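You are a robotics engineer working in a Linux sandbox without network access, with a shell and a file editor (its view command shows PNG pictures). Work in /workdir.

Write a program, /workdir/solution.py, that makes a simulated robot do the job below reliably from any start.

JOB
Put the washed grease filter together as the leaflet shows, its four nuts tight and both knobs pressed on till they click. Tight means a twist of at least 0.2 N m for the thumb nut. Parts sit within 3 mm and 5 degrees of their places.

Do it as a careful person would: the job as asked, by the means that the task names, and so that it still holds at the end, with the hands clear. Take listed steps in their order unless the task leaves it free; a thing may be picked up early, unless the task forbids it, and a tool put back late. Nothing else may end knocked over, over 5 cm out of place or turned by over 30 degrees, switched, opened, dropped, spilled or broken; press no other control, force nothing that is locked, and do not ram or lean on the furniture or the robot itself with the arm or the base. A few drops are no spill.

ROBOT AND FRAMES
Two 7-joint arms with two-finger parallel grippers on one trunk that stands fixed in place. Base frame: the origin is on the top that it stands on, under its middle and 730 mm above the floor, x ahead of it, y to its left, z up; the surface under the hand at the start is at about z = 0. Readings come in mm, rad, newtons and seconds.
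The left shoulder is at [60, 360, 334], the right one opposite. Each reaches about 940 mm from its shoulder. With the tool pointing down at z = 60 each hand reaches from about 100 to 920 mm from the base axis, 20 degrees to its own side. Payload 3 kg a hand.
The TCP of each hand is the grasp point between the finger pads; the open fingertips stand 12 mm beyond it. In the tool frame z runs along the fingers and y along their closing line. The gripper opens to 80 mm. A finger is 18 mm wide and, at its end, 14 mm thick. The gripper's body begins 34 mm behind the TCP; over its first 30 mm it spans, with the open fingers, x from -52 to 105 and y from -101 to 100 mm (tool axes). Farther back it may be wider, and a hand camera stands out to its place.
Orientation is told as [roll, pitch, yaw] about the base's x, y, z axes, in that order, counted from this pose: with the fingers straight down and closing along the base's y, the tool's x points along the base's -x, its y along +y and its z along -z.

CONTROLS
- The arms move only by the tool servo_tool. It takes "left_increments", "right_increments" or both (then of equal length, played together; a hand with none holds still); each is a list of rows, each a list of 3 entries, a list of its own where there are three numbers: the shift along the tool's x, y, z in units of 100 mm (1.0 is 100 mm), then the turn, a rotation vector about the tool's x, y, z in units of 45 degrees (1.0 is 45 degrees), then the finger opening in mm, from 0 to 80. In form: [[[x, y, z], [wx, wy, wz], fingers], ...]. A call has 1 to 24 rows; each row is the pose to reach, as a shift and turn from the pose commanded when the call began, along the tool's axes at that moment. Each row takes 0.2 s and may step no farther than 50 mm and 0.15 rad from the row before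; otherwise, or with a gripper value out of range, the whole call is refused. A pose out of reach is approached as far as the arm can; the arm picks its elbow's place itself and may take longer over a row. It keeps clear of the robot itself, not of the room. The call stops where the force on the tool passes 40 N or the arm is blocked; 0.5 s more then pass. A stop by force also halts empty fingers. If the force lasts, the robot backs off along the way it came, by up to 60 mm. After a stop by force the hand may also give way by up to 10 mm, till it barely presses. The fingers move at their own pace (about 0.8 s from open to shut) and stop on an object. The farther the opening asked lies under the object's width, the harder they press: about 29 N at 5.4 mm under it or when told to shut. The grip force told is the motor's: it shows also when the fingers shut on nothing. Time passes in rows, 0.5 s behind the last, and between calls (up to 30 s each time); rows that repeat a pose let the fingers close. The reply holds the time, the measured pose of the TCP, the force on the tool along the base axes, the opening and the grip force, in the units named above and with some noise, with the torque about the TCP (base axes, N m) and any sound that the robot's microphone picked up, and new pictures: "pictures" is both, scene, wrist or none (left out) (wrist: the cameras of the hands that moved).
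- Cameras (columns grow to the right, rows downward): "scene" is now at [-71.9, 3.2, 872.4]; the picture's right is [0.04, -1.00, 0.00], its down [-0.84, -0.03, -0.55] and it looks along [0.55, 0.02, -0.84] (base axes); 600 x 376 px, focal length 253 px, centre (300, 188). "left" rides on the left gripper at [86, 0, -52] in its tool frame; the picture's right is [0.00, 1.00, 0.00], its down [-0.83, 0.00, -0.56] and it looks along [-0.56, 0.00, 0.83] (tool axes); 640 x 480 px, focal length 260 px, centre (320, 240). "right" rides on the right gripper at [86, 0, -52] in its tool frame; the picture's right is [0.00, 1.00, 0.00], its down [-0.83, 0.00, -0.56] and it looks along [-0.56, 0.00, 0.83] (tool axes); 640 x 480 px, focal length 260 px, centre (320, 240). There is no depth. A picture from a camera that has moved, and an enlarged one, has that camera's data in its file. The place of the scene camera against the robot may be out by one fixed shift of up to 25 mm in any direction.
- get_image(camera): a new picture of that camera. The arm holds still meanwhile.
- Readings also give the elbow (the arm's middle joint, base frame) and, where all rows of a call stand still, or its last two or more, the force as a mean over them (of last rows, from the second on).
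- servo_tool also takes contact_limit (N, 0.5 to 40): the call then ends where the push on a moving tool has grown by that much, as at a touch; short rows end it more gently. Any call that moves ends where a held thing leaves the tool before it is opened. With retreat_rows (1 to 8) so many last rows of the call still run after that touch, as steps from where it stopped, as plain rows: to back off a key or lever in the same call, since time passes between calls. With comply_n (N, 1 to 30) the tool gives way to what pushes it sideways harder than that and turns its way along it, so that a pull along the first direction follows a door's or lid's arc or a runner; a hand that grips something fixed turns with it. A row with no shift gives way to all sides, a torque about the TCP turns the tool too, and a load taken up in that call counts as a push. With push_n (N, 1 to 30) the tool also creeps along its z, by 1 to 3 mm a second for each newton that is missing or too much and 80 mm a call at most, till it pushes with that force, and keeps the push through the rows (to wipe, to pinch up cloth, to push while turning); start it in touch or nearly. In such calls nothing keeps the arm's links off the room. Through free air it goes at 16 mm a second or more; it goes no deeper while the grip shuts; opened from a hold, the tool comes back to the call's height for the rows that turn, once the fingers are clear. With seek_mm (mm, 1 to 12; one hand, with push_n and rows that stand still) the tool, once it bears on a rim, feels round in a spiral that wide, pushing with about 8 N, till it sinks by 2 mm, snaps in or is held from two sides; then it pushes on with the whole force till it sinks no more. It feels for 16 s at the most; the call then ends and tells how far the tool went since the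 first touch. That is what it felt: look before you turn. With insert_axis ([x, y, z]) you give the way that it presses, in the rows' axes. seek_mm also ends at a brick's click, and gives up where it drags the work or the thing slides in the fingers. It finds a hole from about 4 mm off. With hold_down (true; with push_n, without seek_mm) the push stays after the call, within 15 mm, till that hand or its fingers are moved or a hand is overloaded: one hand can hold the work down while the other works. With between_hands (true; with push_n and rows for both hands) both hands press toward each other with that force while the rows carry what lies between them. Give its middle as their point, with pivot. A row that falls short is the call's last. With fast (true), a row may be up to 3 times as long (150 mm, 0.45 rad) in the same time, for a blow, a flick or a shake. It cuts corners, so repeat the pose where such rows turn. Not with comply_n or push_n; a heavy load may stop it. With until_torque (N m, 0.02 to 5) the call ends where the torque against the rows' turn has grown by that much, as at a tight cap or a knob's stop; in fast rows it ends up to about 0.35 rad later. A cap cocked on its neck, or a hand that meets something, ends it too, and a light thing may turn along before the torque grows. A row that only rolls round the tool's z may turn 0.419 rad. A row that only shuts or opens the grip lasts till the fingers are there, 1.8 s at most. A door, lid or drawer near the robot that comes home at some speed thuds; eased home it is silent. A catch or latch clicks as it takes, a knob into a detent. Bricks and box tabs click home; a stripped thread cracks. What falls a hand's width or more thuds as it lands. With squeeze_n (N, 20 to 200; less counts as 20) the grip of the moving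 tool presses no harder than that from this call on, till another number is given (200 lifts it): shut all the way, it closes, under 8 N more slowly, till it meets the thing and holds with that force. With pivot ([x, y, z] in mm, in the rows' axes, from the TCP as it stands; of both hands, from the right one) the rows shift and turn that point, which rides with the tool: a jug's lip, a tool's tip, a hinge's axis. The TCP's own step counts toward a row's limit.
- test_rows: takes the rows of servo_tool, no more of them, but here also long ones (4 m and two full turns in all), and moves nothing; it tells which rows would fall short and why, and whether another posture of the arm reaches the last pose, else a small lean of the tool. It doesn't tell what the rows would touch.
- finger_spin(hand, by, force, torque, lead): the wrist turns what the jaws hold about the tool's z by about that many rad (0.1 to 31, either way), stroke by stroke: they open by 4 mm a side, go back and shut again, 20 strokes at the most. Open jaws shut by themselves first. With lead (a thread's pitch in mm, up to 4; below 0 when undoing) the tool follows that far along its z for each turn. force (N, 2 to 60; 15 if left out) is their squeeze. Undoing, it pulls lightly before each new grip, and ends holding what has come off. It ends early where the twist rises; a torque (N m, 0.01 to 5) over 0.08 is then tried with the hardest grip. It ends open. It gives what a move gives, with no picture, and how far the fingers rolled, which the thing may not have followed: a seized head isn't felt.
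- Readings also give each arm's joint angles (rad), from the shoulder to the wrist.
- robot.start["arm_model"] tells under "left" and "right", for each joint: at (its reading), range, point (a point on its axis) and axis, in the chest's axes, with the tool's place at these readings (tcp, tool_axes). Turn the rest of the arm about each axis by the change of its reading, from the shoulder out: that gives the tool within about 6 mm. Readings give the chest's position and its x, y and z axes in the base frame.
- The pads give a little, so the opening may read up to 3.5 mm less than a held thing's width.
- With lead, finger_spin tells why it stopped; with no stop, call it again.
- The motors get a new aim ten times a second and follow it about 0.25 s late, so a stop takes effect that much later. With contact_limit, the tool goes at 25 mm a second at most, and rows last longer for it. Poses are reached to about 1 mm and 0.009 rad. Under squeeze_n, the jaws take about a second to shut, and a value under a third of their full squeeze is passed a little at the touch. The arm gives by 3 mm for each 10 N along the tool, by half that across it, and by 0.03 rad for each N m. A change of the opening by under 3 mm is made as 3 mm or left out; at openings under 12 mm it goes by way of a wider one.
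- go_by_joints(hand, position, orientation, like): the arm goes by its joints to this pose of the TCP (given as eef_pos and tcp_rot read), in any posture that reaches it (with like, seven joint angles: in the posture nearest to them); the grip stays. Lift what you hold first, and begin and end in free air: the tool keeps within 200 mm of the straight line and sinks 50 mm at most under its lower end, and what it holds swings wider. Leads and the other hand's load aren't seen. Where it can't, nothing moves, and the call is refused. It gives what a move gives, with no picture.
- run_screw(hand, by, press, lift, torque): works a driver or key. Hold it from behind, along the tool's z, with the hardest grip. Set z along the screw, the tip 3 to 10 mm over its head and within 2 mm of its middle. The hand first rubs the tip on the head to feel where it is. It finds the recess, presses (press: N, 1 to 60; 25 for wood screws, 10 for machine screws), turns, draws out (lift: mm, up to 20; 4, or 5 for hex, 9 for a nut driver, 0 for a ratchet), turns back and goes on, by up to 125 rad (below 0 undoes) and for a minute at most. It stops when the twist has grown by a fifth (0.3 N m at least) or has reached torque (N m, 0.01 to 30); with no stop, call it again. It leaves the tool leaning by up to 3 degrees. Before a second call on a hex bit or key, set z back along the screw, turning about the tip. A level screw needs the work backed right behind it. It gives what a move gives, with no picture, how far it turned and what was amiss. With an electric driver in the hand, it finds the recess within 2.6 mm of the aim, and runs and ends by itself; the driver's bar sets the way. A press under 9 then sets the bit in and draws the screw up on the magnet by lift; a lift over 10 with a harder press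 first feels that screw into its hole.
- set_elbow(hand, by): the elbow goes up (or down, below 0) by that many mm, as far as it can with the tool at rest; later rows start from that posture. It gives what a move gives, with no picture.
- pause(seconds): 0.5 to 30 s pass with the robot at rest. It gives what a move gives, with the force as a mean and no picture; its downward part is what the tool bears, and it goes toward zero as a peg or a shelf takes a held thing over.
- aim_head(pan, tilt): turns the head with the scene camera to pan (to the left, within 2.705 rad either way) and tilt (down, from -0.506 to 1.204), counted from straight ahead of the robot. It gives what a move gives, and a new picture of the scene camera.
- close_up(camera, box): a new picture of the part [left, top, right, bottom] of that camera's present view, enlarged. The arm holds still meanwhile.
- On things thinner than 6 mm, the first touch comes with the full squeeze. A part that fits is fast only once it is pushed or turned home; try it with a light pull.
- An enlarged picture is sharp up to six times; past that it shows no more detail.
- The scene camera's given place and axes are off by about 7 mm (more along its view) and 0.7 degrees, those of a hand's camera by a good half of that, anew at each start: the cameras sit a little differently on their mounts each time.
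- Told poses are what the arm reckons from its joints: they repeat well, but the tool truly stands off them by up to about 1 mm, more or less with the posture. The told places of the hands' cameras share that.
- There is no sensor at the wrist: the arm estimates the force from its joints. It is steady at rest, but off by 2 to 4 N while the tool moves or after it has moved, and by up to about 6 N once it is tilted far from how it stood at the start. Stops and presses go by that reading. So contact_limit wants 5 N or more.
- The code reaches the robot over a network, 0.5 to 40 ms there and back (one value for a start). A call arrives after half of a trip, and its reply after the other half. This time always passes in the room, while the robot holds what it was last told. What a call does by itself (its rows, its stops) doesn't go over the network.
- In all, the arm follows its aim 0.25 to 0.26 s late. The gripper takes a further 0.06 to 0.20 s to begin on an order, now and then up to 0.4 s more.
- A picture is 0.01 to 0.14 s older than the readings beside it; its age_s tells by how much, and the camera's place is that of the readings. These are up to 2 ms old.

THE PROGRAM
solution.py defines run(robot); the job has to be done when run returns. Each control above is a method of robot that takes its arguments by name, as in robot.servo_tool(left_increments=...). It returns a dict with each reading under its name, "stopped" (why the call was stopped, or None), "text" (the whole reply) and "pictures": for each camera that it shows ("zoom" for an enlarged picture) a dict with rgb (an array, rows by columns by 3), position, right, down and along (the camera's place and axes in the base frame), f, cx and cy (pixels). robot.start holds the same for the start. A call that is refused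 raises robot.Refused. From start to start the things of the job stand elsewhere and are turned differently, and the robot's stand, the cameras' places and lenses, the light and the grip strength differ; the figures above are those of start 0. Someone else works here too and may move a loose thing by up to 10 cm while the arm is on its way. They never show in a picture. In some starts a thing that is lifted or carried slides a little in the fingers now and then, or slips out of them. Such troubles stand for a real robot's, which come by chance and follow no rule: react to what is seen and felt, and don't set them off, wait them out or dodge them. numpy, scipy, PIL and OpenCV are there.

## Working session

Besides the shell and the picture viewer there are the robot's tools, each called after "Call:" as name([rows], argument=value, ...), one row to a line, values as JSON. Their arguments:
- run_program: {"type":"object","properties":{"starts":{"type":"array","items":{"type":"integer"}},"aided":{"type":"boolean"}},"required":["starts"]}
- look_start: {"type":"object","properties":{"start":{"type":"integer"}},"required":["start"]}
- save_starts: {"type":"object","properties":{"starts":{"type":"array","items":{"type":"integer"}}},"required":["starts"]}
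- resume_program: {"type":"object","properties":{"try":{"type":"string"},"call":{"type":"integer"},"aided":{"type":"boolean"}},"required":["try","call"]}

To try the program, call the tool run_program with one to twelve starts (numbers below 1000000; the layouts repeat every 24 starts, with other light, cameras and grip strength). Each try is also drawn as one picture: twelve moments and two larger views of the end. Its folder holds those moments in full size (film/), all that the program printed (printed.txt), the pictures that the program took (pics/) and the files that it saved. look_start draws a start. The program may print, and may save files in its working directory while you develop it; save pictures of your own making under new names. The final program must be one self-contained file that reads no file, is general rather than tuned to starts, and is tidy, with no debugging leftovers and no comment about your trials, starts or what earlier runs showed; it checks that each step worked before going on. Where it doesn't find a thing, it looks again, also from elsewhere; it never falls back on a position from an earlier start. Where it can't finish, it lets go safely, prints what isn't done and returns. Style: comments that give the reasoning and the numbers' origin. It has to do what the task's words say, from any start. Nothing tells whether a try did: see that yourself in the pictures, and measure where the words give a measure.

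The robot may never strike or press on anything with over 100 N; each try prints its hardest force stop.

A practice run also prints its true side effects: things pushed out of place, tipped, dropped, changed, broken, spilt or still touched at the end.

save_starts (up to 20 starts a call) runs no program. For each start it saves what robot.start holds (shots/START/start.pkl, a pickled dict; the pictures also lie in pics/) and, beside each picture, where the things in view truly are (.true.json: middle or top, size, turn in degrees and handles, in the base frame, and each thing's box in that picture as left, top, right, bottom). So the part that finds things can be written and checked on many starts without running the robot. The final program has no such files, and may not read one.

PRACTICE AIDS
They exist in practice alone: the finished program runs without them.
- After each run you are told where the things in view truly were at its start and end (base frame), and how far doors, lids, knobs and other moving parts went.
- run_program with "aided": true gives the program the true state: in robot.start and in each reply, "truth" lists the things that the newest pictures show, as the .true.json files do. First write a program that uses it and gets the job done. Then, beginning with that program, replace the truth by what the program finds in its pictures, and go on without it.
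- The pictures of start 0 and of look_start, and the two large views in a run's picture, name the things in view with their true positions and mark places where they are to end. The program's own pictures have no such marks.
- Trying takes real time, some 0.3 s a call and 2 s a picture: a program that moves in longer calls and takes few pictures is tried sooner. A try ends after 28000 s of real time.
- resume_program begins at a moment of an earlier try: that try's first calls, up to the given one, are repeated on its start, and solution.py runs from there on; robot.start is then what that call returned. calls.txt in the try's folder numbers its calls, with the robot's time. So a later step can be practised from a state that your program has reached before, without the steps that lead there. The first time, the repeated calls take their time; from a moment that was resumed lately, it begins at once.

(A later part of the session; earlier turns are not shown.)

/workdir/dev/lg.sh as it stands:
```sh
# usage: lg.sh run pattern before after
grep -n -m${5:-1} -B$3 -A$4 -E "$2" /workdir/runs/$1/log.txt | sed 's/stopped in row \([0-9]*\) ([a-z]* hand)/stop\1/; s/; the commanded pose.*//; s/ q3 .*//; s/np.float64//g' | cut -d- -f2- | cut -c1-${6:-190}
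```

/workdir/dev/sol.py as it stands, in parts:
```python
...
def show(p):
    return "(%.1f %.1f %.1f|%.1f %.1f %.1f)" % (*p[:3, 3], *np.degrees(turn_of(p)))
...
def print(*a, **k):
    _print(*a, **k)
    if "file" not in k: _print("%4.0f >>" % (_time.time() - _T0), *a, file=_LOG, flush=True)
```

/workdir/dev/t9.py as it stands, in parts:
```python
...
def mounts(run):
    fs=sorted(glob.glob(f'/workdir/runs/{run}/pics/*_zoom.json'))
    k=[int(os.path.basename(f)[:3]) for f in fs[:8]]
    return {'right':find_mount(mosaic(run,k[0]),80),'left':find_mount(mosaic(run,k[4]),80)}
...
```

```bash
cd /workdir; sh dev/lg.sh 039_start50 "doesn't go in" 26 16 1 170; echo ------; sh dev/lg.sh 039_start52 "doesn't go in" 24 8 3 170
```

```text
k82  760 seated None [1.4, 0.7, 0.3] (0.3 -0.4 0.2|-0.1 0.9 0.4)
 766 confirm long baffle 0.62 (0.9 -0.4 1.5|-0.4 0.3 0.4) frame 0.56
k83 k84  779 inspect long baffle 0.7 (349.0 372.6 7.5|-0.7 -0.3 49.4) was (348.6 373.9 7.5|1.2 0.6 49.5)
k85  792 pick left True (16.0 0.0 15.0|0.0 0.0 180.0) 50.0
 794 inspect long baffle 0.81 (348.6 372.3 7.5|-0.4 -0.0 49.5) was (349.0 372.6 7.5|-0.7 -0.3 49.4)
k86  800 shut 35.7 38.3 (0.0 -0.2 0.1|0.2 -0.1 0.1)
 808 load 0.71 (-0.3 -0.2 -0.5|-0.0 -0.0 0.0) in hand (-16.3 -0.1 14.5 gap 35.7
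k87  808 frame 0.63 335 (0.2 0.0 0.3|0.0 -0.2 -0.0)
k88  813 load 0.72 (-0.0 -0.1 -0.0|0.0 0.3 0.0) in hand (-16.3 -0.3 14.6 gap 35.7
k89  813 frame 0.66 208 (-2.1 0.3 0.7|0.1 -0.2 0.2)
k90  828 push 6 {'comply_n': 3} None None None
 829 load 0.68 (-0.1 0.2 0.0|-0.1 -0.5 -0.1) in hand (-16.4 -0.0 14.5 gap 35.7
k91  829 frame 0.79 107 (1.1 0.1 -0.6|-0.0 0.2 -0.2)
k92  829 seated stop16: the force on the tool c [-3.0, 3.2, 9.0] (0.8 -1.7 7.3|0.7 0.6 0.2)
 834 load 0.74 (0.1 -0.0 0.4|0.1 0.8 0.2) in hand (-16.2 -0.1 15.1 gap 35.7
k93  834 frame 0.65 210 (-1.2 -0.2 0.4|0.0 -0.2 0.2)
k94  847 push 6 {'comply_n': 3} None None None
 849 load 0.68 (-0.0 0.1 -0.7|0.0 -0.7 -0.2) in hand (-16.4 -0.0 14.3 gap 35.7
k95  849 frame 0.84 95 (1.3 0.2 -0.4|0.0 0.2 -0.3)
k96  849 seated stop16: the force on the tool c [-2.5, 4.2, 5.8] (0.7 -0.4 6.1|0.4 0.9 0.4)
 853 load 0.72 (-0.1 -0.3 0.5|0.0 0.8 0.1) in hand (-16.2 -0.3 15.0 gap 35.7
k97  853 frame 0.65 213 (-1.2 -0.3 0.3|-0.0 -0.2 0.2)
k98  866 push 6 {'comply_n': 3} None None None
 868 load 0.73 (-0.2 0.3 -0.4|-0.1 0.1 -0.1) in hand (-16.3 0.0 14.6| gap 35.7
k99  868 frame 0.76 127 (1.0 0.2 -0.6|-0.0 0.2 -0.3)
k100  868 seated stop16: the force on the tool c [-2.5, -0.6, 5.4] (0.7 -2.1 7.9|0.6 0.8 0.4)
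132: 870 >> Trying again: the long baffle doesn't go in.
 873 load 0.77 (0.1 -0.0 0.2|0.2 0.4 -0.1) in hand (-16.2 -0.0 14.9 gap 35.7
k101  874 aside (464.7 -235.8 24.7|0.0 0.0 0.0) part (480.9 -235.8 9.8|-1.9 -0.2 -179.9)
 885 elbow left 6.8 [ 1.2  0.8 -0.3] [ 1.2  0.8 -0.3] 5.43 (0.2 0.3 -1.1|0.1 0.3 -0.1) None
 907 untwisted [0.1, 0.0, -0.1, 2.0, 0.0, 1.1, -0.0] (620.0 360.1 344.2|-0.1 0.1 0.0)
 992 parts l0.7(480 -235) c0.6(579 7) k0.6(349 -354) k0.3(409 -351)
1023 parts t0.8(457 459) t0.7(654 266) l0.7(479 -233) c0.6(579 7) k0.6(349 -354) t0.6(578 402) c0.6(635 10) t0.4(643 480) k0.3(689 -330)
1051 inspect long baffle 0.88 (479.9 -234.8 7.7|-0.2 -0.4 179.7) was (479.7 -233.9 7.7|0.1 2.2 180.0)
k102 1057 pick right True (0.0 0.0 15.0|0.0 0.0 180.0) 50.0
1059 inspect long baffle 0.9 (480.2 -234.7 7.9|-0.5 -0.3 179.6) was (479.9 -234.8 7.7|-0.2 -0.4 179.7)
k103 1063 shut 35.7 38.0 (-0.3 -0.3 -0.2|-0.2 0.1 0.1)
1075 load 0.86 (-0.1 -0.4 -0.2|0.3 0.0 -0.0) in hand (-0.1 -0.5 14.8| gap 35.7
k104 1075 frame 0.62 264 (-0.4 -0.4 1.5|-0.0 -0.3 -0.2)
k105 1081 load 0.85 (0.8 0.2 -0.0|0.0 0.0 -0.1) in hand (0.7 -0.3 14.7|0 gap 35.7
k106 1081 frame 0.69 165 (-0.6 0.8 0.5|-0.1 0.1 -0.1)
k107 1092 load 0.86 (-0.6 0.0 0.1|0.6 -0.1 0.1) in hand (0.0 -0.4 14.8|- gap 35.7
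k108 1092 frame 0.76 86 (-0.2 -0.8 -0.2|0.0 0.0 0.2)
------
 648 inspect long baffle 0.92 (440.1 133.5 8.1|-0.2 -0.6 89.9) was (441.6 133.2 7.4|0.7 0.5 90.2)
k61  648 pick right True (0.0 0.0 15.0|0.0 0.0 0.0) 50.0
 650 inspect long baffle 0.91 (439.9 133.3 8.2|0.2 -0.4 89.9) was (440.1 133.5 8.1|-0.2 -0.6 89.9)
k62  655 shut 35.8 34.3 (0.8 0.1 -0.5|0.2 -0.2 -0.1)
 663 elbow right 13.32 [-0.1  0.5  0.7] [0.2 0.4 0.4] 4.29 (-0.4 -0.2 -0.1|0.2 0.1 0.3) None
 665 load 0.91 (6.0 -0.1 1.0|-0.0 0.4 -0.1) in hand (6.1 -0.1 16.0|- gap 35.8
k63  665 frame 0.75 296 (-0.7 0.2 -0.1|-0.0 -0.2 -0.0)
k64  669 load 0.84 (3.0 0.0 -0.2|-0.1 -1.0 0.1) in hand (8.9 -0.0 16.0|- gap 35.8
k65  669 frame 0.84 189 (0.0 0.1 -0.0|0.1 0.0 -0.1)
k66  680 push 6 {'comply_n': 3} None None None
 681 load 0.82 (0.3 -0.1 -0.1|-0.1 -6.2 -0.0) in hand (7.4 -0.1 16.7|- gap 35.8
k67  681 frame 0.83 133 (0.1 -0.3 0.2|-0.1 0.0 0.1)
k68  681 seated stop16: the force on the tool c [-0.6, -0.9, 4.9] (-0.6 -0.7 6.6|0.2 -6.7 -0.1)
 685 load 0.84 (-0.3 -0.2 -0.1|-0.1 -0.0 -0.0) in hand (7.1 -0.2 16.6|- gap 35.8
k69  685 frame 0.83 223 (0.2 0.1 0.0|0.1 -0.0 0.0)
k70  693 load 0.85 (0.8 -0.0 0.5|0.1 -5.2 -0.0) in hand (6.3 -0.3 17.8|- gap 35.8
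k71  693 frame 0.83 162 (0.1 -0.0 -0.1|-0.1 0.1 -0.0)
k72  693 seated stop15: the force on the tool c [0.7, -1.0, 0.1] (-0.5 -0.4 9.0|-0.5 -7.5 0.2)
 697 load 0.83 (5.3 0.1 0.8|0.1 -0.1 0.0) in hand (11.6 -0.2 18.6| gap 35.7
k73  697 frame 0.83 225 (-0.1 -0.1 -0.0|0.0 0.0 0.1)
k74  707 push 6 {'comply_n': 3} None None None
 708 load 0.79 (3.7 -0.1 2.0|0.1 -8.4 0.1) in hand (12.4 -0.4 22.1| gap 35.7
k75  708 frame 0.89 155 (0.2 0.3 0.1|-0.0 -0.0 -0.1)
k76  708 seated stop16: the force on the tool c [-0.2, -0.6, 3.3] (-3.2 -0.7 1.9|0.1 -9.0 0.1)
103: 710 >> Trying again: the long baffle doesn't go in.
 713 load 0.63 (3.8 0.1 0.9|0.1 0.1 -0.0) in hand (16.3 -0.3 22.9| gap 35.7
k77  714 aside (481.8 140.0 24.6|-20.9 12.1 118.6) part (493.6 120.2 8.6|0.4 -0.3 120.0)
 780 parts k0.7(518 -549) c0.7(629 -138) c0.7(686 -139) t0.7(709 146) k0.7(710 -395) l0.6(483 139) l0.6(650 132) t0.2(743 227)
 815 parts l0.8(483 140) k0.7(518 -549) c0.7(629 -138) t0.7(708 148) c0.7(686 -139) t0.7(269 305) k0.7(710 -395) t0.7(656 254) l0.6(650 132) l0.6(580 196) t0.5(563 332)
 840 inspect long baffle 0.58 (482.6 138.8 6.6|0.3 0.3 120.3) was (483.9 140.6 7.4|0.3 -0.0 120.4)
k78  843 pick left True (0.0 0.0 15.0|0.0 0.0 180.0) 50.0
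 845 inspect long baffle 0.62 (483.1 138.8 6.0|-0.1 -0.0 120.7) was (482.6 138.8 6.6|0.3 0.3 120.3)
k79  851 shut 35.7 33.8 (0.2 0.8 -0.1|-0.3 0.5 -0.0)
-
k90 k91  928 inspect long baffle 0.67 (650.6 132.0 6.9|-0.3 -0.3 90.3) was (650.6 132.2 7.9|0.1 -0.2 90.1)
k92  939 pick left True (-32.0 0.0 15.0|0.0 0.0 180.0) 50.0
 941 inspect long baffle 0.68 (650.3 131.2 5.8|-0.3 -0.3 90.5) was (650.6 132.0 6.9|-0.3 -0.3 90.3)
k93  949 shut 35.7 34.1 (0.4 -0.2 -0.5|-0.2 -0.2 -0.0)
 957 elbow left 17.4 [0.4 0.8 0.6] [0.7 0.7 0.3] 3.33 (-0.8 -0.0 -0.3|-0.1 -0.0 -0.1) None
 959 load 0.69 (-2.5 -0.2 1.6|0.3 -0.3 0.3) in hand (29.5 -0.1 16.7| gap 35.7
k94  959 frame 0.41 265 (1.4 0.5 1.1|-0.1 0.1 0.5)
k95  963 load 0.8 (-0.2 0.2 0.3|-0.0 -0.1 -0.1) in hand (29.3 0.1 17.0|0 gap 35.7
k96  963 frame 0.45 165 (1.8 -0.2 1.3|0.0 -0.2 0.5)
k97  971 load 0.66 (-1.6 0.3 -0.2|0.3 2.5 0.1) in hand (28.3 0.4 15.5|- gap 35.7
k98  971 frame 0.51 97 (1.7 -2.6 0.2|0.1 0.0 0.0)
k99  971 seated None [2.3, -5.6, 7.1] (-2.9 -3.1 3.7|0.2 -3.1 -0.2)
 977 load 0.77 (0.6 -0.4 -0.3|-0.2 2.0 -0.6) in hand (29.5 -0.3 14.2| gap 35.7
k100  977 frame 0.46 174 (-1.1 1.9 -0.1|-0.1 0.0 0.2)
k101  989 push 6 {'comply_n': 3} None None None
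 990 load 0.89 (-6.0 0.1 0.1|-0.2 4.5 -0.1) in hand (24.5 -0.2 12.0| gap 35.7
k102  990 frame 0.51 100 (1.8 -2.8 0.1|0.1 -0.0 -0.1)
k103  990 seated stop16: the force on the tool c [-0.6, -3.0, 4.6] (-6.2 -3.5 6.0|-0.3 -4.5 0.4)
 996 load 0.6 (6.3 -0.2 -1.1|-0.1 -0.0 0.1) in hand (30.9 -0.3 10.9| gap 35.7
k104  996 frame 0.41 186 (-0.7 1.9 0.6|0.0 -0.0 0.1)
k105 1013 push 6 {'comply_n': 3} None None None
1014 load 0.66 (1.0 0.5 -0.6|0.1 3.5 -0.1) in hand (32.5 0.1 8.4|18 gap 35.7
k106 1014 frame 0.52 103 (1.0 -1.6 -0.5|0.0 0.0 0.1)
k107 1014 seated stop16: the force on the tool c [-0.1, -4.0, 4.6] (1.6 -2.1 9.1|0.1 -2.9 0.5)
151:1016 >> Trying again: the long baffle doesn't go in.
1018 load 0.74 (-1.6 -0.3 0.1|0.1 0.5 0.1) in hand (30.9 -0.1 8.2|1 gap 35.7
k108 1019 aside (446.8 105.1 27.6|-15.7 -9.1 -119.2) part (460.5 129.2 11.6|-1.1 2.3 60.2)
1095 parts k0.8(518 -549) c0.7(630 -138) c0.7(686 -138) t0.7(709 146) k0.7(710 -395) l0.6(463 133) t0.2(744 230)
1123 parts l0.8(464 133) k0.8(518 -549) c0.7(630 -138) c0.7(686 -138) t0.7(708 148) k0.7(710 -395) t0.7(269 305) t0.7(653 254) l0.6(580 196) t0.5(563 332)
1158 inspect long baffle 0.93 (462.2 133.3 7.7|0.5 -0.1 59.7) was (465.1 132.6 7.2|-5.2 -3.2 60.0)
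k109 1166 pick right True (0.0 0.0 15.0|0.0 0.0 0.0) 50.0
1168 inspect long baffle 0.93 (462.5 133.3 8.2|0.2 -0.5 59.6) was (462.2 133.3 7.7|0.5 -0.1 59.7)
k110 1175 shut 35.8 33.8 (0.4 -0.8 -0.6|0.1 0.0 0.0)
-
1214 confirm long baffle 0.71 (0.4 0.1 -0.2|0.4 -0.8 -0.3) frame 0.66
k117 k118 1228 inspect long baffle 0.58 (580.6 193.4 7.0|-0.1 -0.2 101.7) was (580.6 196.4 7.6|-0.3 -0.6 102.1)
k119 1231 pick left True (0.0 0.0 15.0|0.0 0.0 180.0) 50.0
1233 inspect long baffle 0.83 (580.9 193.0 5.1|-0.2 -0.5 102.2) was (580.6 193.4 7.0|-0.1 -0.2 101.7)
k120 1241 shut 35.7 34.3 (-0.5 -0.5 -1.1|0.0 -0.3 0.2)
1252 elbow left 16.19 [0.3 0.7 0.6] [0.5 0.6 0.3] 4.91 (-0.3 -0.7 -0.2|-0.3 0.3 -0.1) None
1253 load 0.81 (0.3 -0.2 1.1|-0.1 -1.2 -0.1) in hand (-0.0 -0.2 16.1| gap 35.7
k121 1253 frame 0.57 325 (-1.4 1.1 -2.0|-0.1 -0.2 0.1)
k122 1258 load 0.83 (2.5 -0.2 1.1|0.1 1.2 0.2) in hand (2.8 -0.4 17.2|0 gap 35.7
k123 1258 frame 0.48 232 (-1.2 1.3 0.9|0.2 0.2 0.1)
k124 1271 load 0.9 (-2.0 0.2 -0.9|0.0 -2.8 -0.1) in hand (-0.0 -0.2 16.5| gap 35.7
k125 1272 frame 0.53 156 (-1.8 -0.1 0.9|-0.1 0.1 -0.6)
k126 1272 seated stop15: the force on the tool c [0.9, -1.0, 2.2] (-2.6 1.6 9.1|0.2 4.0 0.7)
1276 load 0.88 (-0.2 0.5 -0.1|0.0 0.1 -0.2) in hand (-0.2 0.2 16.3|- gap 35.7
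k127 1276 frame 0.47 253 (0.4 -0.3 0.4|0.0 -0.0 0.2)
k128 1289 push 6 {'comply_n': 3} None None None
1290 load 0.9 (0.1 -0.3 0.5|-0.1 -1.2 0.1) in hand (-0.5 -0.1 16.8| gap 35.7
k129 1290 frame 0.8 88 (-2.2 -0.0 -0.1|0.0 -0.1 0.5)
k130 1290 seated stop16: the force on the tool c [-2.7, -0.3, 5.4] (1.1 2.0 4.5|0.1 1.2 -0.3)
1295 load 0.89 (-0.2 0.2 -0.3|0.0 0.7 -0.1) in hand (-0.5 0.2 16.6|- gap 35.7
k131 1296 frame 0.48 249 (0.9 0.2 0.6|0.1 0.0 0.2)
k132 1304 load 0.89 (0.0 -0.5 -0.1|-0.1 -1.0 0.0) in hand (-0.7 -0.3 16.5| gap 35.7
k133 1304 frame 0.83 86 (-0.6 0.1 -0.5|-0.1 -0.1 -0.1)
k134 1304 seated None [-1.7, 1.2, 10.2] (0.8 1.5 4.4|0.2 1.3 0.0)
191:1306 >> Trying again: the long baffle doesn't go in.
1309 load 0.88 (0.3 0.5 0.6|0.0 1.2 -0.2) in hand (-0.0 0.2 17.1|- gap 35.7
k135 1309 aside (481.8 105.0 28.1|1.3 4.9 -30.0) part (480.6 105.9 11.0|2.7 -0.7 150.2)
1344 untwisted [0.1, 0.0, -0.1, 2.0, 0.0, 1.1, -0.0] (620.2 360.5 343.9|-0.1 -0.1 -0.0)
1369 parts l0.8(479 107) c0.7(630 -138) k0.7(519 -548) c0.7(687 -138) k0.7(711 -395) t0.5(713 151) t0.2(745 230)
1380 parts l0.8(479 107) c0.7(630 -138) k0.7(519 -548) c0.7(687 -138) t0.7(269 305) t0.7(653 254) k0.7(711 -395) t0.7(708 148) t0.5(563 331)
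1409 elbow right 10.2 [0.4 0.6 0.5] [0.5 0.6 0.3] 4.81 (-0.6 0.1 0.2|0.1 0.2 0.0) None
1410 inspect long baffle 0.92 (478.9 106.8 7.8|-0.4 -0.1 149.6) was (479.7 108.1 7.7|-0.4 -1.2 149.6)
k136 1414 pick right True (0.0 0.0 15.0|0.0 0.0 180.0) 50.0
```

```bash
cd /workdir; for s in 48 49 50 51 52 53 54 55 56 57 58 59; do echo == $s; grep -a -E "mount" runs/039_start$s/log.txt | cut -c1-200; done; cat src/30_vision.py; cat dev/debug.py
```

```text
== 48
== 49
== 50
== 51
== 52
== 53
== 54
== 55
== 56
== 57
== 58
== 59
# ------------------------------------------------------------------- pictures and edge fits

class View:
    """A picture with its camera's pose, and the things that may be in the way in it."""

    def __init__(self, picture, mount=np.eye(4), screens=()):
        axes = np.array([picture["right"], picture["down"], picture["along"]], float).T
        self.told = pose(Rotation.from_matrix(axes).as_matrix(), picture["position"])
        self.picture, self.mount, self.screens = picture, mount, list(screens)
        self.focal = picture["f"]
        self.centre = np.array([picture["cx"], picture["cy"]]) - 0.5     # to pixel middles
        self.rgb = np.asarray(picture["rgb"], np.float32)
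        self.levels = {}

    @property
    def camera(self):
        return self.told @ self.mount

    @property
    def eye(self):
        return self.camera[:3, 3]

    def project(self, points):
        local = apply(inverse(self.camera), points)
        depth = np.maximum(local[..., 2], 1e-3)
        return local[..., :2] / depth[..., None] * self.focal + self.centre, depth

    def frames(self, points):
        pixels, _ = self.project(points)
        return ((pixels > 3) & (pixels < np.array(self.rgb.shape[1::-1]) - 4)).all(axis=-1)

    def sees(self, points, others=()):
        seen = self.frames(points)
        for shape, place in self.screens + list(others):
            back = inverse(place)
            seen[seen] = ~shape.hides(apply(back, points[seen]), apply(back, self.eye), 0.5)
        return seen

    def slide(self, point, height):
        """Where the sight line through a point is at another height."""
        return self.eye + (point - self.eye) * (height - self.eye[2]) / (point[2] - self.eye[2])

    def ground(self, pixel, heights):
        """Where a pixel's sight line is at some heights."""
        point = apply(self.camera, (*(pixel - self.centre), self.focal))
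        return self.slide(point, np.reshape(heights, (-1, 1)))

    def smoothed(self, blur):
        """The picture blurred by so many pixels, and the step that its grain alone makes.
        The square root lets edges in the dark count like those in the light."""
        if blur not in self.levels:
            image = cv2.GaussianBlur(np.sqrt(self.rgb + 6), (0, 0), blur)
            steps = image[::4, 2 * blur:] - image[::4, :-2 * blur]
            self.levels[blur] = image, float(np.median(np.linalg.norm(steps, axis=2)))
        return self.levels[blur]


def sample(image, pixels):
    pixels = pixels.astype(np.float32)
    return cv2.remap(image, pixels[..., 0], pixels[..., 1], cv2.INTER_LINEAR,
                     borderMode=cv2.BORDER_REPLICATE)


def match_edges(shape, place, view, reach, others=()):
    """Search the picture across each visible edge point of a shape, about reach mm each way.
    Gives the points, the directions of search, how far off the picture's edge lies in them,
    and how clear it is (0 to 1)."""
    eye = view.eye
    points, tangents = shape.edges_seen_from(apply(inverse(place), eye))
    points, tangents = apply(place, points), tangents @ place[:3, :3].T
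    normals = np.cross(unit(points - eye), tangents)
    keep = view.sees(points, others) & (np.linalg.norm(normals, axis=1) > 0.2)   # not end-on
    points, normals = points[keep], unit(normals[keep])
    if not len(points):
        return points, normals, np.zeros(0), np.zeros(0)
    pixels, depth = view.project(points)
    across = normals @ view.camera[:3, :2]
    mm_per_pixel = depth * np.linalg.norm(across, axis=1) / view.focal
    across = unit(across)
    width = np.maximum(reach / mm_per_pixel, 1.0)
    blur = int(2 ** np.clip(np.round(np.log2(np.median(width) / 3)), 0, 3))
    image, grain = view.smoothed(blur)
    count = int(min(np.ceil(3 * np.median(width) / blur), 24)) + 3
    offsets = np.arange(-count, count + 1) * blur / 2
    track = pixels[:, None] + across[:, None] * offsets[:, None]
    aside = across[:, None, ::-1] * (-blur, blur)
    left, right = sample(image, track - aside), sample(image, track + aside)
    middle = (left + right) / 2
    step = ((middle[:, 4:] - middle[:, :-4]) ** 2).sum(axis=2)
    skew = ((left - right)[:, 2:-2] ** 2).sum(axis=2)
    clear = np.maximum(step - skew, 0) / (step + skew + (3 * grain + 0.05) ** 2)
    step = np.sqrt(step)
    before, peak, after = step[:, :-2], step[:, 1:-1], step[:, 2:]
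    found = offsets[3:-3] + blur / 4 * (before - after) / np.minimum(before - 2 * peak + after,
                                                                     -1e-6)
    clear = np.where((peak >= before) & (peak > after), clear[:, 1:-1], 0)
    merit = clear * peak ** 0.3 * np.exp(-(found / width[:, None]) ** 2)
    best = np.arange(len(points)), merit.argmax(axis=1)
    off = np.where(clear[best] > 0, found[best], 0)
    return points, normals, off * mm_per_pixel, clear[best] * np.exp(-(off / width) ** 2)


class Fit:
    """A shape's pose, adjusted till its edges lie on those in some views.

    slack is how far the first guess may be off: along and about the axes (x, y, z) of `axes`.
    support is the share of the visible edge points that the pictures bear out; score also
    counts how many there are, which makes different attitudes of one part comparable."""

    def __init__(self, shape, guess, views, reaches, slack=(10, 10, 10, 0.3, 0.3, 0.3),
                 others=(), axes=np.eye(3)):
        self.shape, self.place = shape, guess
        sight = np.vstack([np.linspace(self.middle, view.eye, 30) for view in views])
        spread = np.linalg.norm(shape.points - shape.middle, axis=1).max() + 15
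        others = [(other, place) for other, place in others
                  if other.distance(apply(inverse(place), sight)) < spread]
        into = np.kron(np.eye(2), axes)
        prior = into @ np.diag(1 / np.square(slack)) @ into.T
        for reach in reaches:
            middle = self.middle
            points, normals, off, weight = self.matches(views, reach, others)
            rows = np.c_[normals, np.cross(points - middle, normals)]
            moved = np.r_[middle - apply(guess, shape.middle),
                          turn_of(self.place @ inverse(guess))]
            step, trust = np.zeros(6), weight
            for _ in range(4):
                # Neighbouring points share their errors, so each counts as only `reach` exact.
                weighted = rows.T * trust / reach ** 2
                step = np.linalg.solve(weighted @ rows + prior, weighted @ off - prior @ moved)
                trust = weight / (1 + (2.5 * (off - rows @ step) / reach) ** 2)
            self.place = shift(*step[:3]) @ turned_about(self.place, middle, turn(step[3:]))
        self.points, _, _, self.borne = self.matches(views, reaches[-1], others)
        self.support = float(self.borne.mean()) if len(self.borne) > 20 else 0.0
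        self.score = float((self.borne - 0.3).sum())

    @property
    def middle(self):
        return apply(self.place, self.shape.middle)

    def matches(self, views, reach, others):
        found = [match_edges(self.shape, self.place, view, reach, others) for view in views]
        return [np.concatenate(column) for column in zip(*found)]


def best_fit(shape, guesses, views, coarse, fine, keep=3, **options):
    """Fit every guess roughly, and the best few finely."""
    def ranked(places, reaches):
        return sorted((Fit(shape, place, views, reaches, **options) for place in places),
                      key=lambda fit: -fit.score)

    best = ranked([fit.place for fit in ranked(guesses, coarse)[:keep]], fine)[0]
    if shape is SHORT:             # the two edges of a wall are easily taken for each other
        best = ranked([best.place @ shift(y=y) for y in (0, -SHEET, SHEET)], fine[-2:])[0]
    return best



import time as _time
np.set_printoptions(precision=2, suppress=True, linewidth=200)
_T0 = _time.time(); _N = [0]; _LOG = open("log.txt", "a")
def log(*a):
    a = [x[:x.index(" (")].replace("stopped in row ", "stop") + x[x.index("):"):][1:26] if isinstance(x, str) and x.startswith("stopped in row") else x for x in a]
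    print(f"{_time.time()-_T0:4.0f}", *[round(float(x), 2) if isinstance(x, (float, np.floating)) else x for x in a], flush=True, file=_LOG)
def show(p):
    return "(%.1f %.1f %.1f|%.1f %.1f %.1f)" % (*p[:3, 3], *np.degrees(turn_of(p)))
def keep(view, items):
    im = np.clip(255 * (view.rgb[:, :, ::-1] / 255) ** 0.75, 0, 255).astype(np.uint8).copy()
    for sh, pl in items:
        P, N, off, w = match_edges(sh, pl, view, 0.6)
        for u, q in zip(view.project(P)[0], w):
            cv2.circle(im, tuple(np.round(u * 16).astype(int).tolist()), 14, (0, 255, 0) if q > .4 else (0, 0, 255), -1, cv2.LINE_AA, 4)
    _N[0] += 1
    cv2.imwrite(f"k{_N[0]:03d}.jpg", im); print("k%d" % _N[0], end=" ", file=_LOG)
import pickle as _pickle
def dump(tag, views, shape, point, things):
    _pickle.dump(dict(views=[(dict(v.picture, rgb=np.asarray(v.rgb).astype(np.uint8)), v.mount) for v in views], shape=shape.name, point=point, things=[(s.name, p) for s, p in things]), open(f"{tag}{_N[0]:03d}.pkl", "wb"))
import builtins; _print = builtins.print
def print(*a, **k):
    _print(*a, **k)
    if "file" not in k: _print("%4.0f >>" % (_time.time() - _T0), *a, file=_LOG, flush=True)
```

```bash
cd /workdir; sed -n 1,110p src/40_find.py; cat dev/t9.py
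```

```text
# ------------------------------------------------------------- finding things from overhead

class Plan:
    """A view redrawn as seen from straight above, true to scale at one height."""
    CELL = 1.25                    # mm; about what an overhead picture resolves

    def __init__(self, view, height):
        self.view, self.height = view, height
        # As far as the arms reach ahead, and as wide as the picture is sharp.
        self.origin = np.array([130.0, view.eye[1] - 550])
        self.size = (round(720 / self.CELL), round(1100 / self.CELL))
        cells = np.stack(np.meshgrid(*map(np.arange, self.size), indexing="ij"), axis=-1)
        points = self.point(cells)
        self.rgb = sample(cv2.GaussianBlur(view.rgb, (0, 0), 0.7), view.project(points)[0])
        self.inside = view.frames(points)

    def point(self, cell):
        ground = self.origin + np.asarray(cell) * self.CELL
        return np.concatenate([ground, np.full_like(ground[..., :1], self.height)], axis=-1)

    def edge_field(self):
        return edge_field(self.rgb, self.inside)


def edge_field(rgb, inside):
    """Two layers from which cos(2a) * first + sin(2a) * second is near 1 on any clear edge
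    that faces direction a, whatever its contrast, and near -1 on one across it. The direction
    counts from the picture's first axis, and only the part of it that is inside counts."""
    image = cv2.GaussianBlur(np.sqrt(rgb + 6), (0, 0), 0.6)
    dx, dy = np.gradient(image, axis=(0, 1))
    xx, yy, xy = (cv2.GaussianBlur((a * b).sum(axis=2), (0, 0), 0.7)
                  for a, b in ((dx, dx), (dy, dy), (dx, dy)))
    floor = 12 * np.median((xx + yy)[inside]) + 0.004
    return np.dstack([xx - yy, 2 * xy]) * (inside / (xx + yy + floor))[..., None]


def peaks(image, span, least):
    """Rows and columns of the local maxima over a least value."""
    highest = cv2.dilate(image, np.ones((span, span), np.uint8))
    return np.argwhere((image >= highest) & (image > least))


def find_oblongs(view, size, top, end_heights):
    """Poses of the rectangles of this size (length, width) whose long edges lie at height top
    and whose ends lie at one of end_heights, the clearest first."""
    plan = Plan(view, top)
    fields = {height: Plan(view, height).edge_field().astype(np.float32)
              for height in {top, *end_heights}}
    long, wide = (round(side / plan.CELL / 2) for side in size)
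    canvas = int(np.hypot(*plan.size))
    found = []
    for yaw in np.arange(0, np.pi, 2.4 * plan.CELL / size[0] * 2):     # ends move by 2 cells
        cos, sin = np.cos(yaw), np.sin(yaw)
        # Canvas (column, row) to plan (column, row); the canvas's rows count along the length.
        warp = np.array([[cos, sin, 0], [-sin, cos, 0]])
        warp[:, 2] = np.array(plan.size[::-1]) / 2 - warp[:, :2] @ (canvas / 2, canvas / 2)
        facing = {height: cv2.warpAffine(field @ np.float32([np.cos(2 * yaw), np.sin(2 * yaw)]),
                                         warp, (canvas, canvas),
                                         flags=cv2.INTER_LINEAR | cv2.WARP_INVERSE_MAP)
                  for height, field in fields.items()}
        sides = cv2.dilate(cv2.blur(-facing[top], (1, 2 * long)), np.ones((1, 3), np.uint8))
        sides = np.minimum(np.roll(sides, wide, axis=1), np.roll(sides, -wide, axis=1))
        score = np.zeros_like(sides)
        for height in end_heights:
            ends = cv2.dilate(cv2.blur(facing[height], (2 * wide, 1)), np.ones((3, 1), np.uint8))
            ends = np.minimum(np.roll(ends, long, axis=0), np.roll(ends, -long, axis=0))
            score = np.maximum(score, np.maximum(sides, 0) * (np.maximum(ends, 0) + 0.15))
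        score = np.sqrt(score / 1.15)
        rows, columns = peaks(score, 9, 0.18).T
        cells = np.c_[columns, rows, np.ones(len(rows))] @ warp[::-1].T
        found.append(np.c_[score[rows, columns], plan.point(cells), np.full(len(rows), yaw)])
    found, spots = np.vstack(found), []
    while len(found) and len(spots) < 200:
        best = found[found[:, 0].argmax()]
        spots.append(shift(*best[1:4]) @ turn(best[4] * Z))
        found = found[(np.linalg.norm(found[:, 1:4] - best[1:4], axis=1) > 10)
                      | (np.abs(wrap(2 * (found[:, 4] - best[4]))) > 0.4)]
    return spots


def find_blobs(view, shape, height):
    """Places and contrasts of spots the size of a nut or knob, the clearest first. Brass is
    yellower than the blue mat and the grey table. The black knobs return less blue than
    either, and are less green than a shadow on the mat."""
    plan = Plan(view, height)
    red, green, blue = np.moveaxis(np.log(plan.rgb + 12), 2, 0)
    yellow = (red + green) / 2 - blue
    layer = yellow if shape is NUT else -blue - np.abs(green - red) - 2 * np.maximum(yellow, 0)
    layer = cv2.GaussianBlur(layer, (0, 0), 4 / plan.CELL)
    radius = 21 / plan.CELL
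    around = np.array([np.roll(layer, (round(radius * np.cos(a)), round(radius * np.sin(a))),
                               axis=(0, 1)) for a in np.arange(12) * np.pi / 6])
    # The median lets a part stand out that has the dark floor, or a shadow, on one side.
    contrast = (layer - np.median(around, axis=0)) * plan.inside
    contrast = cv2.GaussianBlur(contrast, (0, 0), 3 / plan.CELL)
    cells = sorted(peaks(contrast, 15, 0.5 if shape is NUT else 0.3), key=lambda cell: -contrast[tuple(cell)])
    return [(plan.point(cell), contrast[tuple(cell)]) for cell in cells]


def ground_at(mat, points, margin=0.0):
    """The height of mat or table under some points, with the mat taken wider by a margin."""
    local = apply(inverse(mat), points)[..., :2]
    return MAT_TOP * (np.abs(local) < MAT.boxes[0, 1, :2] + margin).all(axis=-1)


def at_rest(shape, spot, mat, margin):
    """A baffle's or bar's pose when it is laid down at a level spot. Across the mat's edge it
    tilts: it rests on the plane over the ground that lets its middle come lowest."""
    grid = shape.size * [(x, y, 0) for x in np.linspace(-0.5, 0.5, 35)
                         for y in np.linspace(-0.5, 0.5, 9)]
from util import *
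import sys
def mounts(run):
    fs=sorted(glob.glob(f'/workdir/runs/{run}/pics/*_zoom.json'))
    k=[int(os.path.basename(f)[:3]) for f in fs[:8]]
    return {'right':find_mount(mosaic(run,k[0]),80),'left':find_mount(mosaic(run,k[4]),80)}
def pins(run):
    fs=sorted(glob.glob(f'/workdir/runs/{run}/pics/*_zoom.json'))
    out=[]
    for i,f in enumerate(fs):
        d=json.load(open(f))
        if 1050<d['f']<1250 and 100<d['position'][2]<200 and json.load(open(fs[i-1]))['f']<400 and np.allclose(d['position'],json.load(open(fs[i-1]))['position'],atol=0.6): out.append((fs[i-1][:-4]+'png',f[:-4]+'png'))
    return out
if __name__=='__main__':
    run=sys.argv[1]; M=mounts(run); print({k:v[:3,3] for k,v in M.items()})
    ims=[]
    for a,b in pins(run)[:2]:
        va,vb=[View(pic(f),M['left']) for f in (a,b)]
        tool=va.told@inverse(HAND_CAMERA)
        for v in (va,vb): v.screens=[(make_hand(23.8,False),tool)]
        held=inverse(tool_at((0,0,14.5),np.pi))
        fit=best_fit(BAR,[tool@shift(x,0,z)@held for x in (0,-4,4) for z in (0,4)],[va],(2.5,1.5),(1,.7,.5),slack=(6,1,1.5,.02,.1,.02),axes=tool[:3,:3])
        pl=along_bar(fit.place,[vb]); print(show(inverse(tool)@fit.place@DOWN),show(inverse(tool)@pl@DOWN))
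        im=np.clip(255*(vb.rgb[:,:,::-1]/255)**0.6,0,255).astype(np.uint8).copy()
        big=make_bar(); big.points=np.zeros((0,3)); big.tangents=np.zeros((0,3))
        for y in (-12,12):
            for z in (0,9): big.add_line((-40,y,z),(40,y,z),1.0)
        ims.append(draw(vb,[(BAR,pl),(big,pl)],im))
    cv2.imwrite('/workdir/v/a.png',np.hstack(ims))
```

```bash
cd /workdir; cat src/20_shapes.py
```

```text
# --------------------------------------------------------------------------------- shapes

class Shape:
    """A thing in its own axes: boxes and upright cylinders that fill it, and its sharp edges."""

    def __init__(self, name, step, middle=(0, 0, 0)):
        self.name, self.step, self.middle = name, step, np.array(middle, float)
        self.boxes, self.cylinders, self.barrels = np.zeros((0, 2, 3)), [], []
        self.points, self.tangents = np.zeros((0, 3)), np.zeros((0, 3))

    def add_box(self, corner, opposite):
        self.boxes = np.r_[self.boxes, [np.sort([corner, opposite], axis=0)]]

    def add_cylinder(self, x, y, radius, low, high, outlined=True):
        self.cylinders.append((x, y, radius, low, high))
        if outlined:
            self.barrels.append(self.cylinders[-1])

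    def line(self, start, end, step=None):
        start, end = np.array(start, float), np.array(end, float)
        count = max(1, round(length(end - start) / (step or self.step)))
        along = (np.arange(count)[:, None] + 0.5) / count
        return start + along * (end - start), np.tile(unit(end - start), (count, 1))

    def add_edge(self, points, tangents):
        self.points, self.tangents = np.r_[self.points, points], np.r_[self.tangents, tangents]

    def add_line(self, start, end, step=None):
        self.add_edge(*self.line(start, end, step))

    def add_ring(self, x, y, radius, z):
        angles = np.linspace(0, 2 * np.pi, max(12, round(5 * radius)), endpoint=False)
        cos, sin = np.cos(angles), np.sin(angles)
        self.add_edge(np.c_[x + radius * cos, y + radius * sin, z + 0 * cos],
                      np.c_[-sin, cos, 0 * cos])

    def add_prism(self, section, half_length):
        """The edges of a section in (y, z) that is drawn out along x. The ends are sampled
        more closely, since they alone tell where the prism is along its length."""
        for first, second in zip(section, section[1:] + section[:1]):
            self.add_line((-half_length, *first), (half_length, *first))
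            for x in (-half_length, half_length):
                self.add_line((x, *first), (x, *second), 2.0)

    def edges_seen_from(self, eye):
        """Points and tangents of the edges and of the cylinders' outlines that an eye sees."""
        parts = [(self.points, self.tangents)]
        for x, y, radius, low, high in self.barrels:
            away = eye[:2] - (x, y)
            spread = np.arccos(min(1.0, radius / max(length(away), 1e-6)))
            for angle in heading(away) + np.array([-spread, spread]):
                foot = (x + radius * np.cos(angle), y + radius * np.sin(angle))
                parts.append(self.line((*foot, low), (*foot, high), 1.5))
        points, tangents = (np.vstack(column) for column in zip(*parts))
        seen = ~self.hides(points, eye)
        return points[seen], tangents[seen]

    def hides(self, points, eye, margin=-0.25):
        """Which sight lines pass through the body. It is shrunk a little by default, so that
        it doesn't hide the edges on its own face."""
        rays = eye - points
        rays[np.abs(rays) < 1e-6] = 1e-6
        first = (self.boxes[:, None, 0] - margin - points) / rays
        second = (self.boxes[:, None, 1] + margin - points) / rays
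        enter = np.maximum(np.minimum(first, second).max(axis=2), 0)
        hidden = (enter < np.minimum(np.maximum(first, second).min(axis=2), 1)).any(axis=0)
        square = (rays[:, :2] ** 2).sum(axis=1)
        for x, y, radius, low, high in self.cylinders:
            off = points[:, :2] - (x, y)
            nearest = -(off * rays[:, :2]).sum(axis=1) / square
            chord = nearest ** 2 - ((off ** 2).sum(axis=1) - (radius + margin) ** 2) / square
            chord = np.sqrt(np.maximum(chord, 0))
            caps = (np.array([[low - margin], [high + margin]]) - points[:, 2]) / rays[:, 2]
            enter = np.maximum(np.maximum(nearest - chord, caps.min(axis=0)), 0)
            hidden |= enter < np.minimum(nearest + chord, caps.max(axis=0))
        return hidden

    def distance(self, points):
        """How far the nearest of these points is from the body; below 0 inside it."""
        beyond = [np.maximum(self.boxes[:, None, 0] - points,
                             points - self.boxes[:, None, 1]).reshape(-1, 3)]
        for x, y, radius, low, high in self.cylinders:
            beyond.append(np.c_[np.hypot(*(points[:, :2] - (x, y)).T) - radius,
                                np.maximum(low - points[:, 2], points[:, 2] - high)])
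        return min(float((np.linalg.norm(np.maximum(out, 0), axis=1)
                          + np.minimum(out.max(axis=1), 0)).min(initial=1e3)) for out in beyond)


def separation(shape, place, other, other_place):
    """The distance between two bodies, as their edge points tell it; below 0 if they overlap."""
    relative = inverse(place) @ other_place
    return min(shape.distance(apply(relative, other.points)),
               other.distance(apply(inverse(relative), shape.points)))


# All sizes below are those of the parts themselves, measured in close-ups. A part's own z
# points up as it sits in the finished filter, and starts at its underside.
MAT_TOP = 8.0                     # the mat lies on the robot's own table, which is z = 0
PITCH = 56.0                      # from one baffle to the next
LOWER_LEDGE, UPPER_LEDGE, RIM = 8.0, 16.0, 32.0
STUD_X, STUD_Y, STUD_TOP = 142.0, 74.0, 58.0
BAFFLE_WIDTH, BAFFLE_HEIGHT, SHEET = 36.0, 16.0, 2.0
BAR_WIDTH, BAR_THICKNESS, PIN_TOP = 24.0, 9.5, 19.5
BAR_TOP = RIM + BAR_THICKNESS


def make_frame():
    """Its edges are bevelled, and so show up to 0.8 mm inside the true corners."""
    frame = Shape("frame", 7.0, (0, 0, RIM))
    for side in (-1, 1):
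        frame.add_box((131.2 * side, -95, 0), (151.5 * side, 95, RIM))
        frame.add_line((131.2 * side, -86, RIM), (131.2 * side, 86, RIM), 4.0)
        frame.add_line((151.5 * side, -95, RIM), (151.5 * side, 95, RIM), 4.0)
        frame.add_line((-131, 95 * side, 31.3), (131, 95 * side, 31.3))
        for inner, top in ((52.5, 7.2), (71.4, 15.2), (86.2, 31.3)):
            frame.add_box((-132, inner * side, 0), (132, 95 * side, top))
            frame.add_line((-131, inner * side, top), (131, inner * side, top))
        for x in PITCH * np.array([-1.5, -0.5, 0.5, 1.5]):
            for half, inner, outer, top in ((7.0, 54, 70.5, 16.5), (12.5, 72, 85.5, 24.7)):
                frame.add_box((x - half, inner * side, 0), (x + half, outer * side, top))
                for flank in (x - half, x + half):
                    frame.add_line((flank, inner * side, top), (flank, outer * side, top), 4.0)
        for x in (-STUD_X, STUD_X):
            frame.add_cylinder(x, STUD_Y * side, 2.9, RIM, STUD_TOP - 1)
            frame.add_ring(x, STUD_Y * side, 2.0, STUD_TOP)
    return frame


def make_baffle(name, size, open_up):
    baffle = Shape(name, 5.0, (0, 0, BAFFLE_HEIGHT / 2))
    baffle.size = np.array([size, BAFFLE_WIDTH, BAFFLE_HEIGHT])
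    outer, inner = BAFFLE_WIDTH / 2, BAFFLE_WIDTH / 2 - SHEET
    back, floor, lip = ((0, SHEET, BAFFLE_HEIGHT) if open_up
                        else (BAFFLE_HEIGHT, BAFFLE_HEIGHT - SHEET, 0))
    baffle.add_prism([(-outer, back), (outer, back), (outer, lip), (inner, lip), (inner, floor),
                      (-inner, floor), (-inner, lip), (-outer, lip)], size / 2)
    baffle.add_box((-size / 2, -outer, back), (size / 2, outer, floor))
    for side in (-1, 1):
        baffle.add_box((-size / 2, inner * side, back), (size / 2, outer * side, lip))
    return baffle


def make_bar(marks_only=False):
    """With marks_only, just those edges that tell where the bar is along its length."""
    bar = Shape("clamp bar", 6.0, (0, 0, BAR_THICKNESS / 2))
    bar.size = np.array([304, BAR_WIDTH, BAR_THICKNESS])
    half, top = BAR_WIDTH / 2 - 0.2, BAR_THICKNESS - 1.5       # where its rounded edges show
    bar.add_prism([(-half, 0), (half, 0), (half, top), (-half, top)], 152)
    bar.add_box((-152, -half, 0), (152, half, top))
    bar.add_cylinder(0, 0, 4, BAR_THICKNESS, PIN_TOP - 1)
    for radius, z in ((4, BAR_THICKNESS), (4, PIN_TOP - 1), (3, PIN_TOP)):
        bar.add_ring(0, 0, radius, z)
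    for x in (-STUD_X, STUD_X):
        bar.add_ring(x, 0, 4, BAR_THICKNESS)
    if marks_only:
        across = np.abs(bar.tangents[:, 0]) < 0.9
        bar.points, bar.tangents, bar.barrels = bar.points[across], bar.tangents[across], []
    return bar


def make_nut():
    nut = Shape("thumb nut", 1.5, (0, 0, 10.5))
    nut.size, nut.lean = np.array([25.0, 25.0, 16.0]), 0.8    # at rest on rim and collar
    nut.add_cylinder(0, 0, 7.5, 0, 5.6)
    nut.add_cylinder(0, 0, 12.4, 5, 16)
    for radius, z in ((3.5, 0), (7.4, 0.2), (7.5, 5), (12.3, 5.2), (12.3, 15.8), (3.5, 16)):
        nut.add_ring(0, 0, radius, z)
    return nut


def make_knob():
    knob = Shape("knob", 1.5, (0, 0, 16.5))
    knob.size, knob.lean = np.array([27.0, 27.0, 24.0]), 1.15
    knob.add_cylinder(0, 0, 8, 0, 11)
    knob.add_cylinder(0, 0, 13.5, 12.5, 20.6)
    knob.add_cylinder(0, 0, 10.6, 10.5, 24, outlined=False)
    for radius, z in ((4.3, 0), (8, 0), (13.5, 12.5), (13.5, 20.6), (10.6, 24)):
        knob.add_ring(0, 0, radius, z)
    return knob


def make_leaflet():
    """An A3 sheet: y along its foot, z up its face, and its stand behind it at x < 0."""
    leaflet = Shape("leaflet", 8.0, (0, 0, 0))
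    leaflet.add_box((-60, -210, 0), (0, 210, 297))
    for y in (-210, 210):
        leaflet.add_line((0, y, 0), (0, y, 297))
    for z in (0, 297):
        leaflet.add_line((0, -210, z), (0, 210, z))
    for y in (-101, 0, 101):                    # the printed lines between its panels
        leaflet.add_line((0, y, 8), (0, y, 265))
    return leaflet


def make_mat():
    mat = Shape("mat", 10.0, (0, 0, MAT_TOP))
    mat.add_box((-175, -460, 0), (175, 460, MAT_TOP))
    for side in (-1, 1):
        mat.add_line((175 * side, -460, MAT_TOP), (175 * side, 460, MAT_TOP))
        mat.add_line((-175, 460 * side, MAT_TOP), (175, 460 * side, MAT_TOP), 5.0)
    return mat


def make_block(name, corner, opposite):
    block = Shape(name, 1.0)
    block.add_box(corner, opposite)
    return block


MAT, TABLE = make_mat(), make_block("table", (-2e3, -2e3, -500), (2e3, 2e3, 0))
FRAME_BLOCK = make_block("room of the frame", (-152, -95, 0), (152, 95, RIM))
FRAME, BAR, NUT, KNOB, LEAFLET = make_frame(), make_bar(), make_nut(), make_knob(), make_leaflet()
SHORT = make_baffle("short baffle", 140.0, open_up=True)
LONG = make_baffle("long baffle", 170.0, open_up=False)
BAR_MARKS = make_bar(marks_only=True)
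ROUND = (NUT, KNOB)
LEAFLET_LEAN = shift(z=4) @ turn(-np.radians(30) * Y)


HAND_CAMERA = pose(np.array([[0, 1, 0], [-0.8269, 0, -0.5623], [-0.5623, 0, 0.8269]]).T,
                   (86.36, 0, -52.06))          # as the readings tell it, in the tool's axes


@functools.lru_cache(maxsize=64)
def make_hand(opening, with_camera=True):
    """The gripper in the tool's axes, as the other hand's camera shows it from the side."""
    hand = Shape("hand", 12.0)
    for side in (-1, 1):
        for half, inner, outer, tip, root in ((9, 0, 14.3, 12, -5), (10, 0, 19.5, -5, -13),
                                              (10.5, 2, 25.5, -13, -34)):
            hand.add_box((-half, side * (opening / 2 + inner), root),
                         (half, side * (opening / 2 + outer), tip))
    hand.add_box((-22, -101, -46), (22, 101, -34))
    hand.add_box((-32, -104, -105), (32, 104, -46))
    hand.add_box((-52, -45, -105), (-32, 45, -42))         # the box opposite the camera
    hand.add_box((-55, -55, -290), (55, 55, -105))         # the wrist
    if with_camera:
        hand.add_box((74, -22, -78), (97, 22, -46))
        hand.add_box((30, -22, -88), (106, 22, -58))
    hand.points = np.array([(x, y, z) for box in hand.boxes
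                            for x in box[:, 0] for y in box[:, 1] for z in box[:, 2]])
    return hand


def make_finger_edges(opening):
    """The straight edges that a hand's camera sees of its own fingers, in the tool's axes,
    measured from how they move as the fingers open."""
    fingers = Shape("fingers", 1.0, HAND_CAMERA[:3, 3])
    for start, end in (((8.24, 9.53, 10.11), (8.60, 9.44, -2.08)),
                       ((9.05, 14.13, 8.83), (9.15, 14.21, -2.65)),
                       ((9.22, 15.14, -6.02), (10.29, 22.64, -18.97)),
                       ((8.65, 7.86, -6.17), (9.86, 15.43, -19.40)),
                       ((10.36, 25.20, -22.60), (10.41, 25.24, -29.10)),
                       ((10.16, 11.58, -24.00), (10.09, 11.52, -29.71)),
                       ((8.68, 7.31, -6.01), (8.48, 0.69, -5.86)),
                       ((-9.51, 6.31, -5.80), (-9.50, 0.61, -5.65)),
                       ((7.06, 10.34, 10.81), (6.09, 3.33, 11.41))):
        for side in (-1, 1):
            fingers.add_line(*((np.array([start, end]) + opening / 2 * Y) * (1, side, 1)))
    return fingers
```

```bash
cd /workdir; sed -n '/^def find_mount/,/^def [a-z_]*(.*):$/p' src/40_find.py | head -60; cat dev/util.py; cd dev; cat > t15.py <<'E'
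from t9 import *
for s in range(48,60):
    run=f'039_start{s}'
    M=mounts(run)
    print(s,{k:(show(v) if v is not None else None) for k,v in M.items()})
E
python3 t15.py
```

```text
def find_mount(view, opening):
    """The hand camera's true pose in its told one, from where its fingers show; or None.
    It is off by some 2.3 mm across its view, 3.6 mm along it and 0.25 degrees."""
    tool = view.told @ inverse(HAND_CAMERA)
    guesses = [shift(*view.told[:3, :3] @ (right, down, along)) @ tool for right in range(-6, 7, 3)
               for down in range(-6, 7, 4) for along in (-6, 0, 6)]
    fit = best_fit(make_finger_edges(opening), guesses, [view], (3, 2, 1.5), (1, 0.7, 0.5, 0.3),
                   slack=(4, 4, 4, 0.01, 0.01, 0.01))
    return inverse(view.told) @ tool @ inverse(fit.place) @ view.told if fit.support > 0.6 else None


import json,glob,cv2,numpy as np,time
from sol import *
from mont import mont
np.set_printoptions(precision=2,suppress=True,linewidth=160)
def pic(f):
    c=json.load(open(f[:-4]+'.json')); c['rgb']=cv2.imread(f)[:,:,::-1]; return c
def things(s):
    seen={}
    for f in glob.glob(f'/workdir/shots/{s}/pics/*.true.json'):
        for t in json.load(open(f))['things']: seen[(t['name'],tuple(t['centre']))]=t
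    return [t for k,t in sorted(seen.items())]
def mosaic(run,k):
    t=[pic(f'/workdir/runs/{run}/pics/{k+i:03d}_zoom.png') for i in range(4)]
    c=dict(t[0]); r=[x['rgb'].astype(np.float32) for x in t]
    def g(a,b): return np.median((a.mean(-1)+1)/(b.mean(-1)+1))
    r[1]*=g(r[0][:,-2:],r[1][:,:2]); r[2]*=g(r[0][-2:],r[2][:2]); r[3]*=g(r[1][-2:],r[3][:2])
    c['rgb']=np.vstack([np.hstack(r[:2]),np.hstack(r[2:])]); return View(c)
def draw(view,items,im=None):
    if im is None: im=np.clip(view.rgb[:,:,::-1],0,255).astype(np.uint8).copy()
    for sh,pl in items:
        P,N,off,w=match_edges(sh,pl,view,0.6)
        uv,_=view.project(P)
        for u,q in zip(uv,w): cv2.circle(im,tuple(np.round(u*16).astype(int).tolist()),14,(0,255,0) if q>.4 else (0,0,255),-1,cv2.LINE_AA,4)
    return im
import pickle,functools,os
@functools.lru_cache(None)
def mount_of(s,h):
    f=f'/workdir/dev/mounts/{s}{h}.npy'
    if not os.path.exists(f):
        os.makedirs('/workdir/dev/mounts',exist_ok=True)
        d=pickle.load(open(f'/workdir/shots/{s}/start.pkl','rb')); np.save(f,find_mount(View(d['pictures'][h]),80))
    return np.load(f)
def sview(s,h):
    v=mosaic(f'008_start{s}',3 if h=='right' else 7); v.mount=mount_of(s,h); v.screens=[(make_hand(0,False),v.told@inverse(HAND_CAMERA))]; return v
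48 {'right': '(1.2 -3.1 -4.8|0.3 -0.1 0.2)', 'left': '(-1.8 -2.2 -1.5|-0.1 -0.1 -0.1)'}
49 {'right': '(-1.3 -2.6 3.2|0.3 -0.3 -0.0)', 'left': '(4.8 3.6 -1.7|-0.1 -0.1 -0.0)'}
50 {'right': '(2.3 -1.7 7.5|-0.0 -0.2 -0.1)', 'left': '(3.3 4.4 2.5|-0.4 -0.2 -0.3)'}
51 {'right': '(-1.7 -3.5 1.6|-0.1 0.0 -0.0)', 'left': '(-1.7 5.2 5.5|-0.2 0.3 -0.3)'}
52 {'right': '(1.9 1.2 -8.2|0.3 0.2 0.5)', 'left': '(2.4 1.2 -10.0|0.3 0.4 -0.1)'}
53 {'right': '(-2.5 0.1 -2.7|-0.3 -0.2 0.0)', 'left': '(-3.2 3.7 -1.4|0.2 0.4 0.4)'}
54 {'right': '(-0.1 4.5 -1.2|-0.1 0.0 0.2)', 'left': '(1.3 1.8 -0.4|0.2 0.2 -0.0)'}
55 {'right': '(-1.7 -0.2 11.3|0.4 0.0 -0.2)', 'left': '(3.5 4.6 -2.8|-0.2 0.2 0.2)'}
56 {'right': '(0.9 2.8 -1.9|-0.3 -0.2 -0.3)', 'left': '(-2.1 -5.4 3.9|0.3 0.3 -0.2)'}
57 {'right': '(-0.3 2.7 -3.0|-0.2 0.1 -0.1)', 'left': '(-0.4 5.3 -4.4|-0.3 0.2 0.2)'}
58 {'right': '(-2.7 2.1 8.4|0.1 -0.3 -0.2)', 'left': '(-2.6 -1.3 -8.8|0.0 0.3 0.0)'}
59 {'right': '(-0.4 5.2 -0.9|-0.3 0.1 -0.2)', 'left': '(5.0 1.9 -1.5|0.4 -0.0 0.3)'}
```

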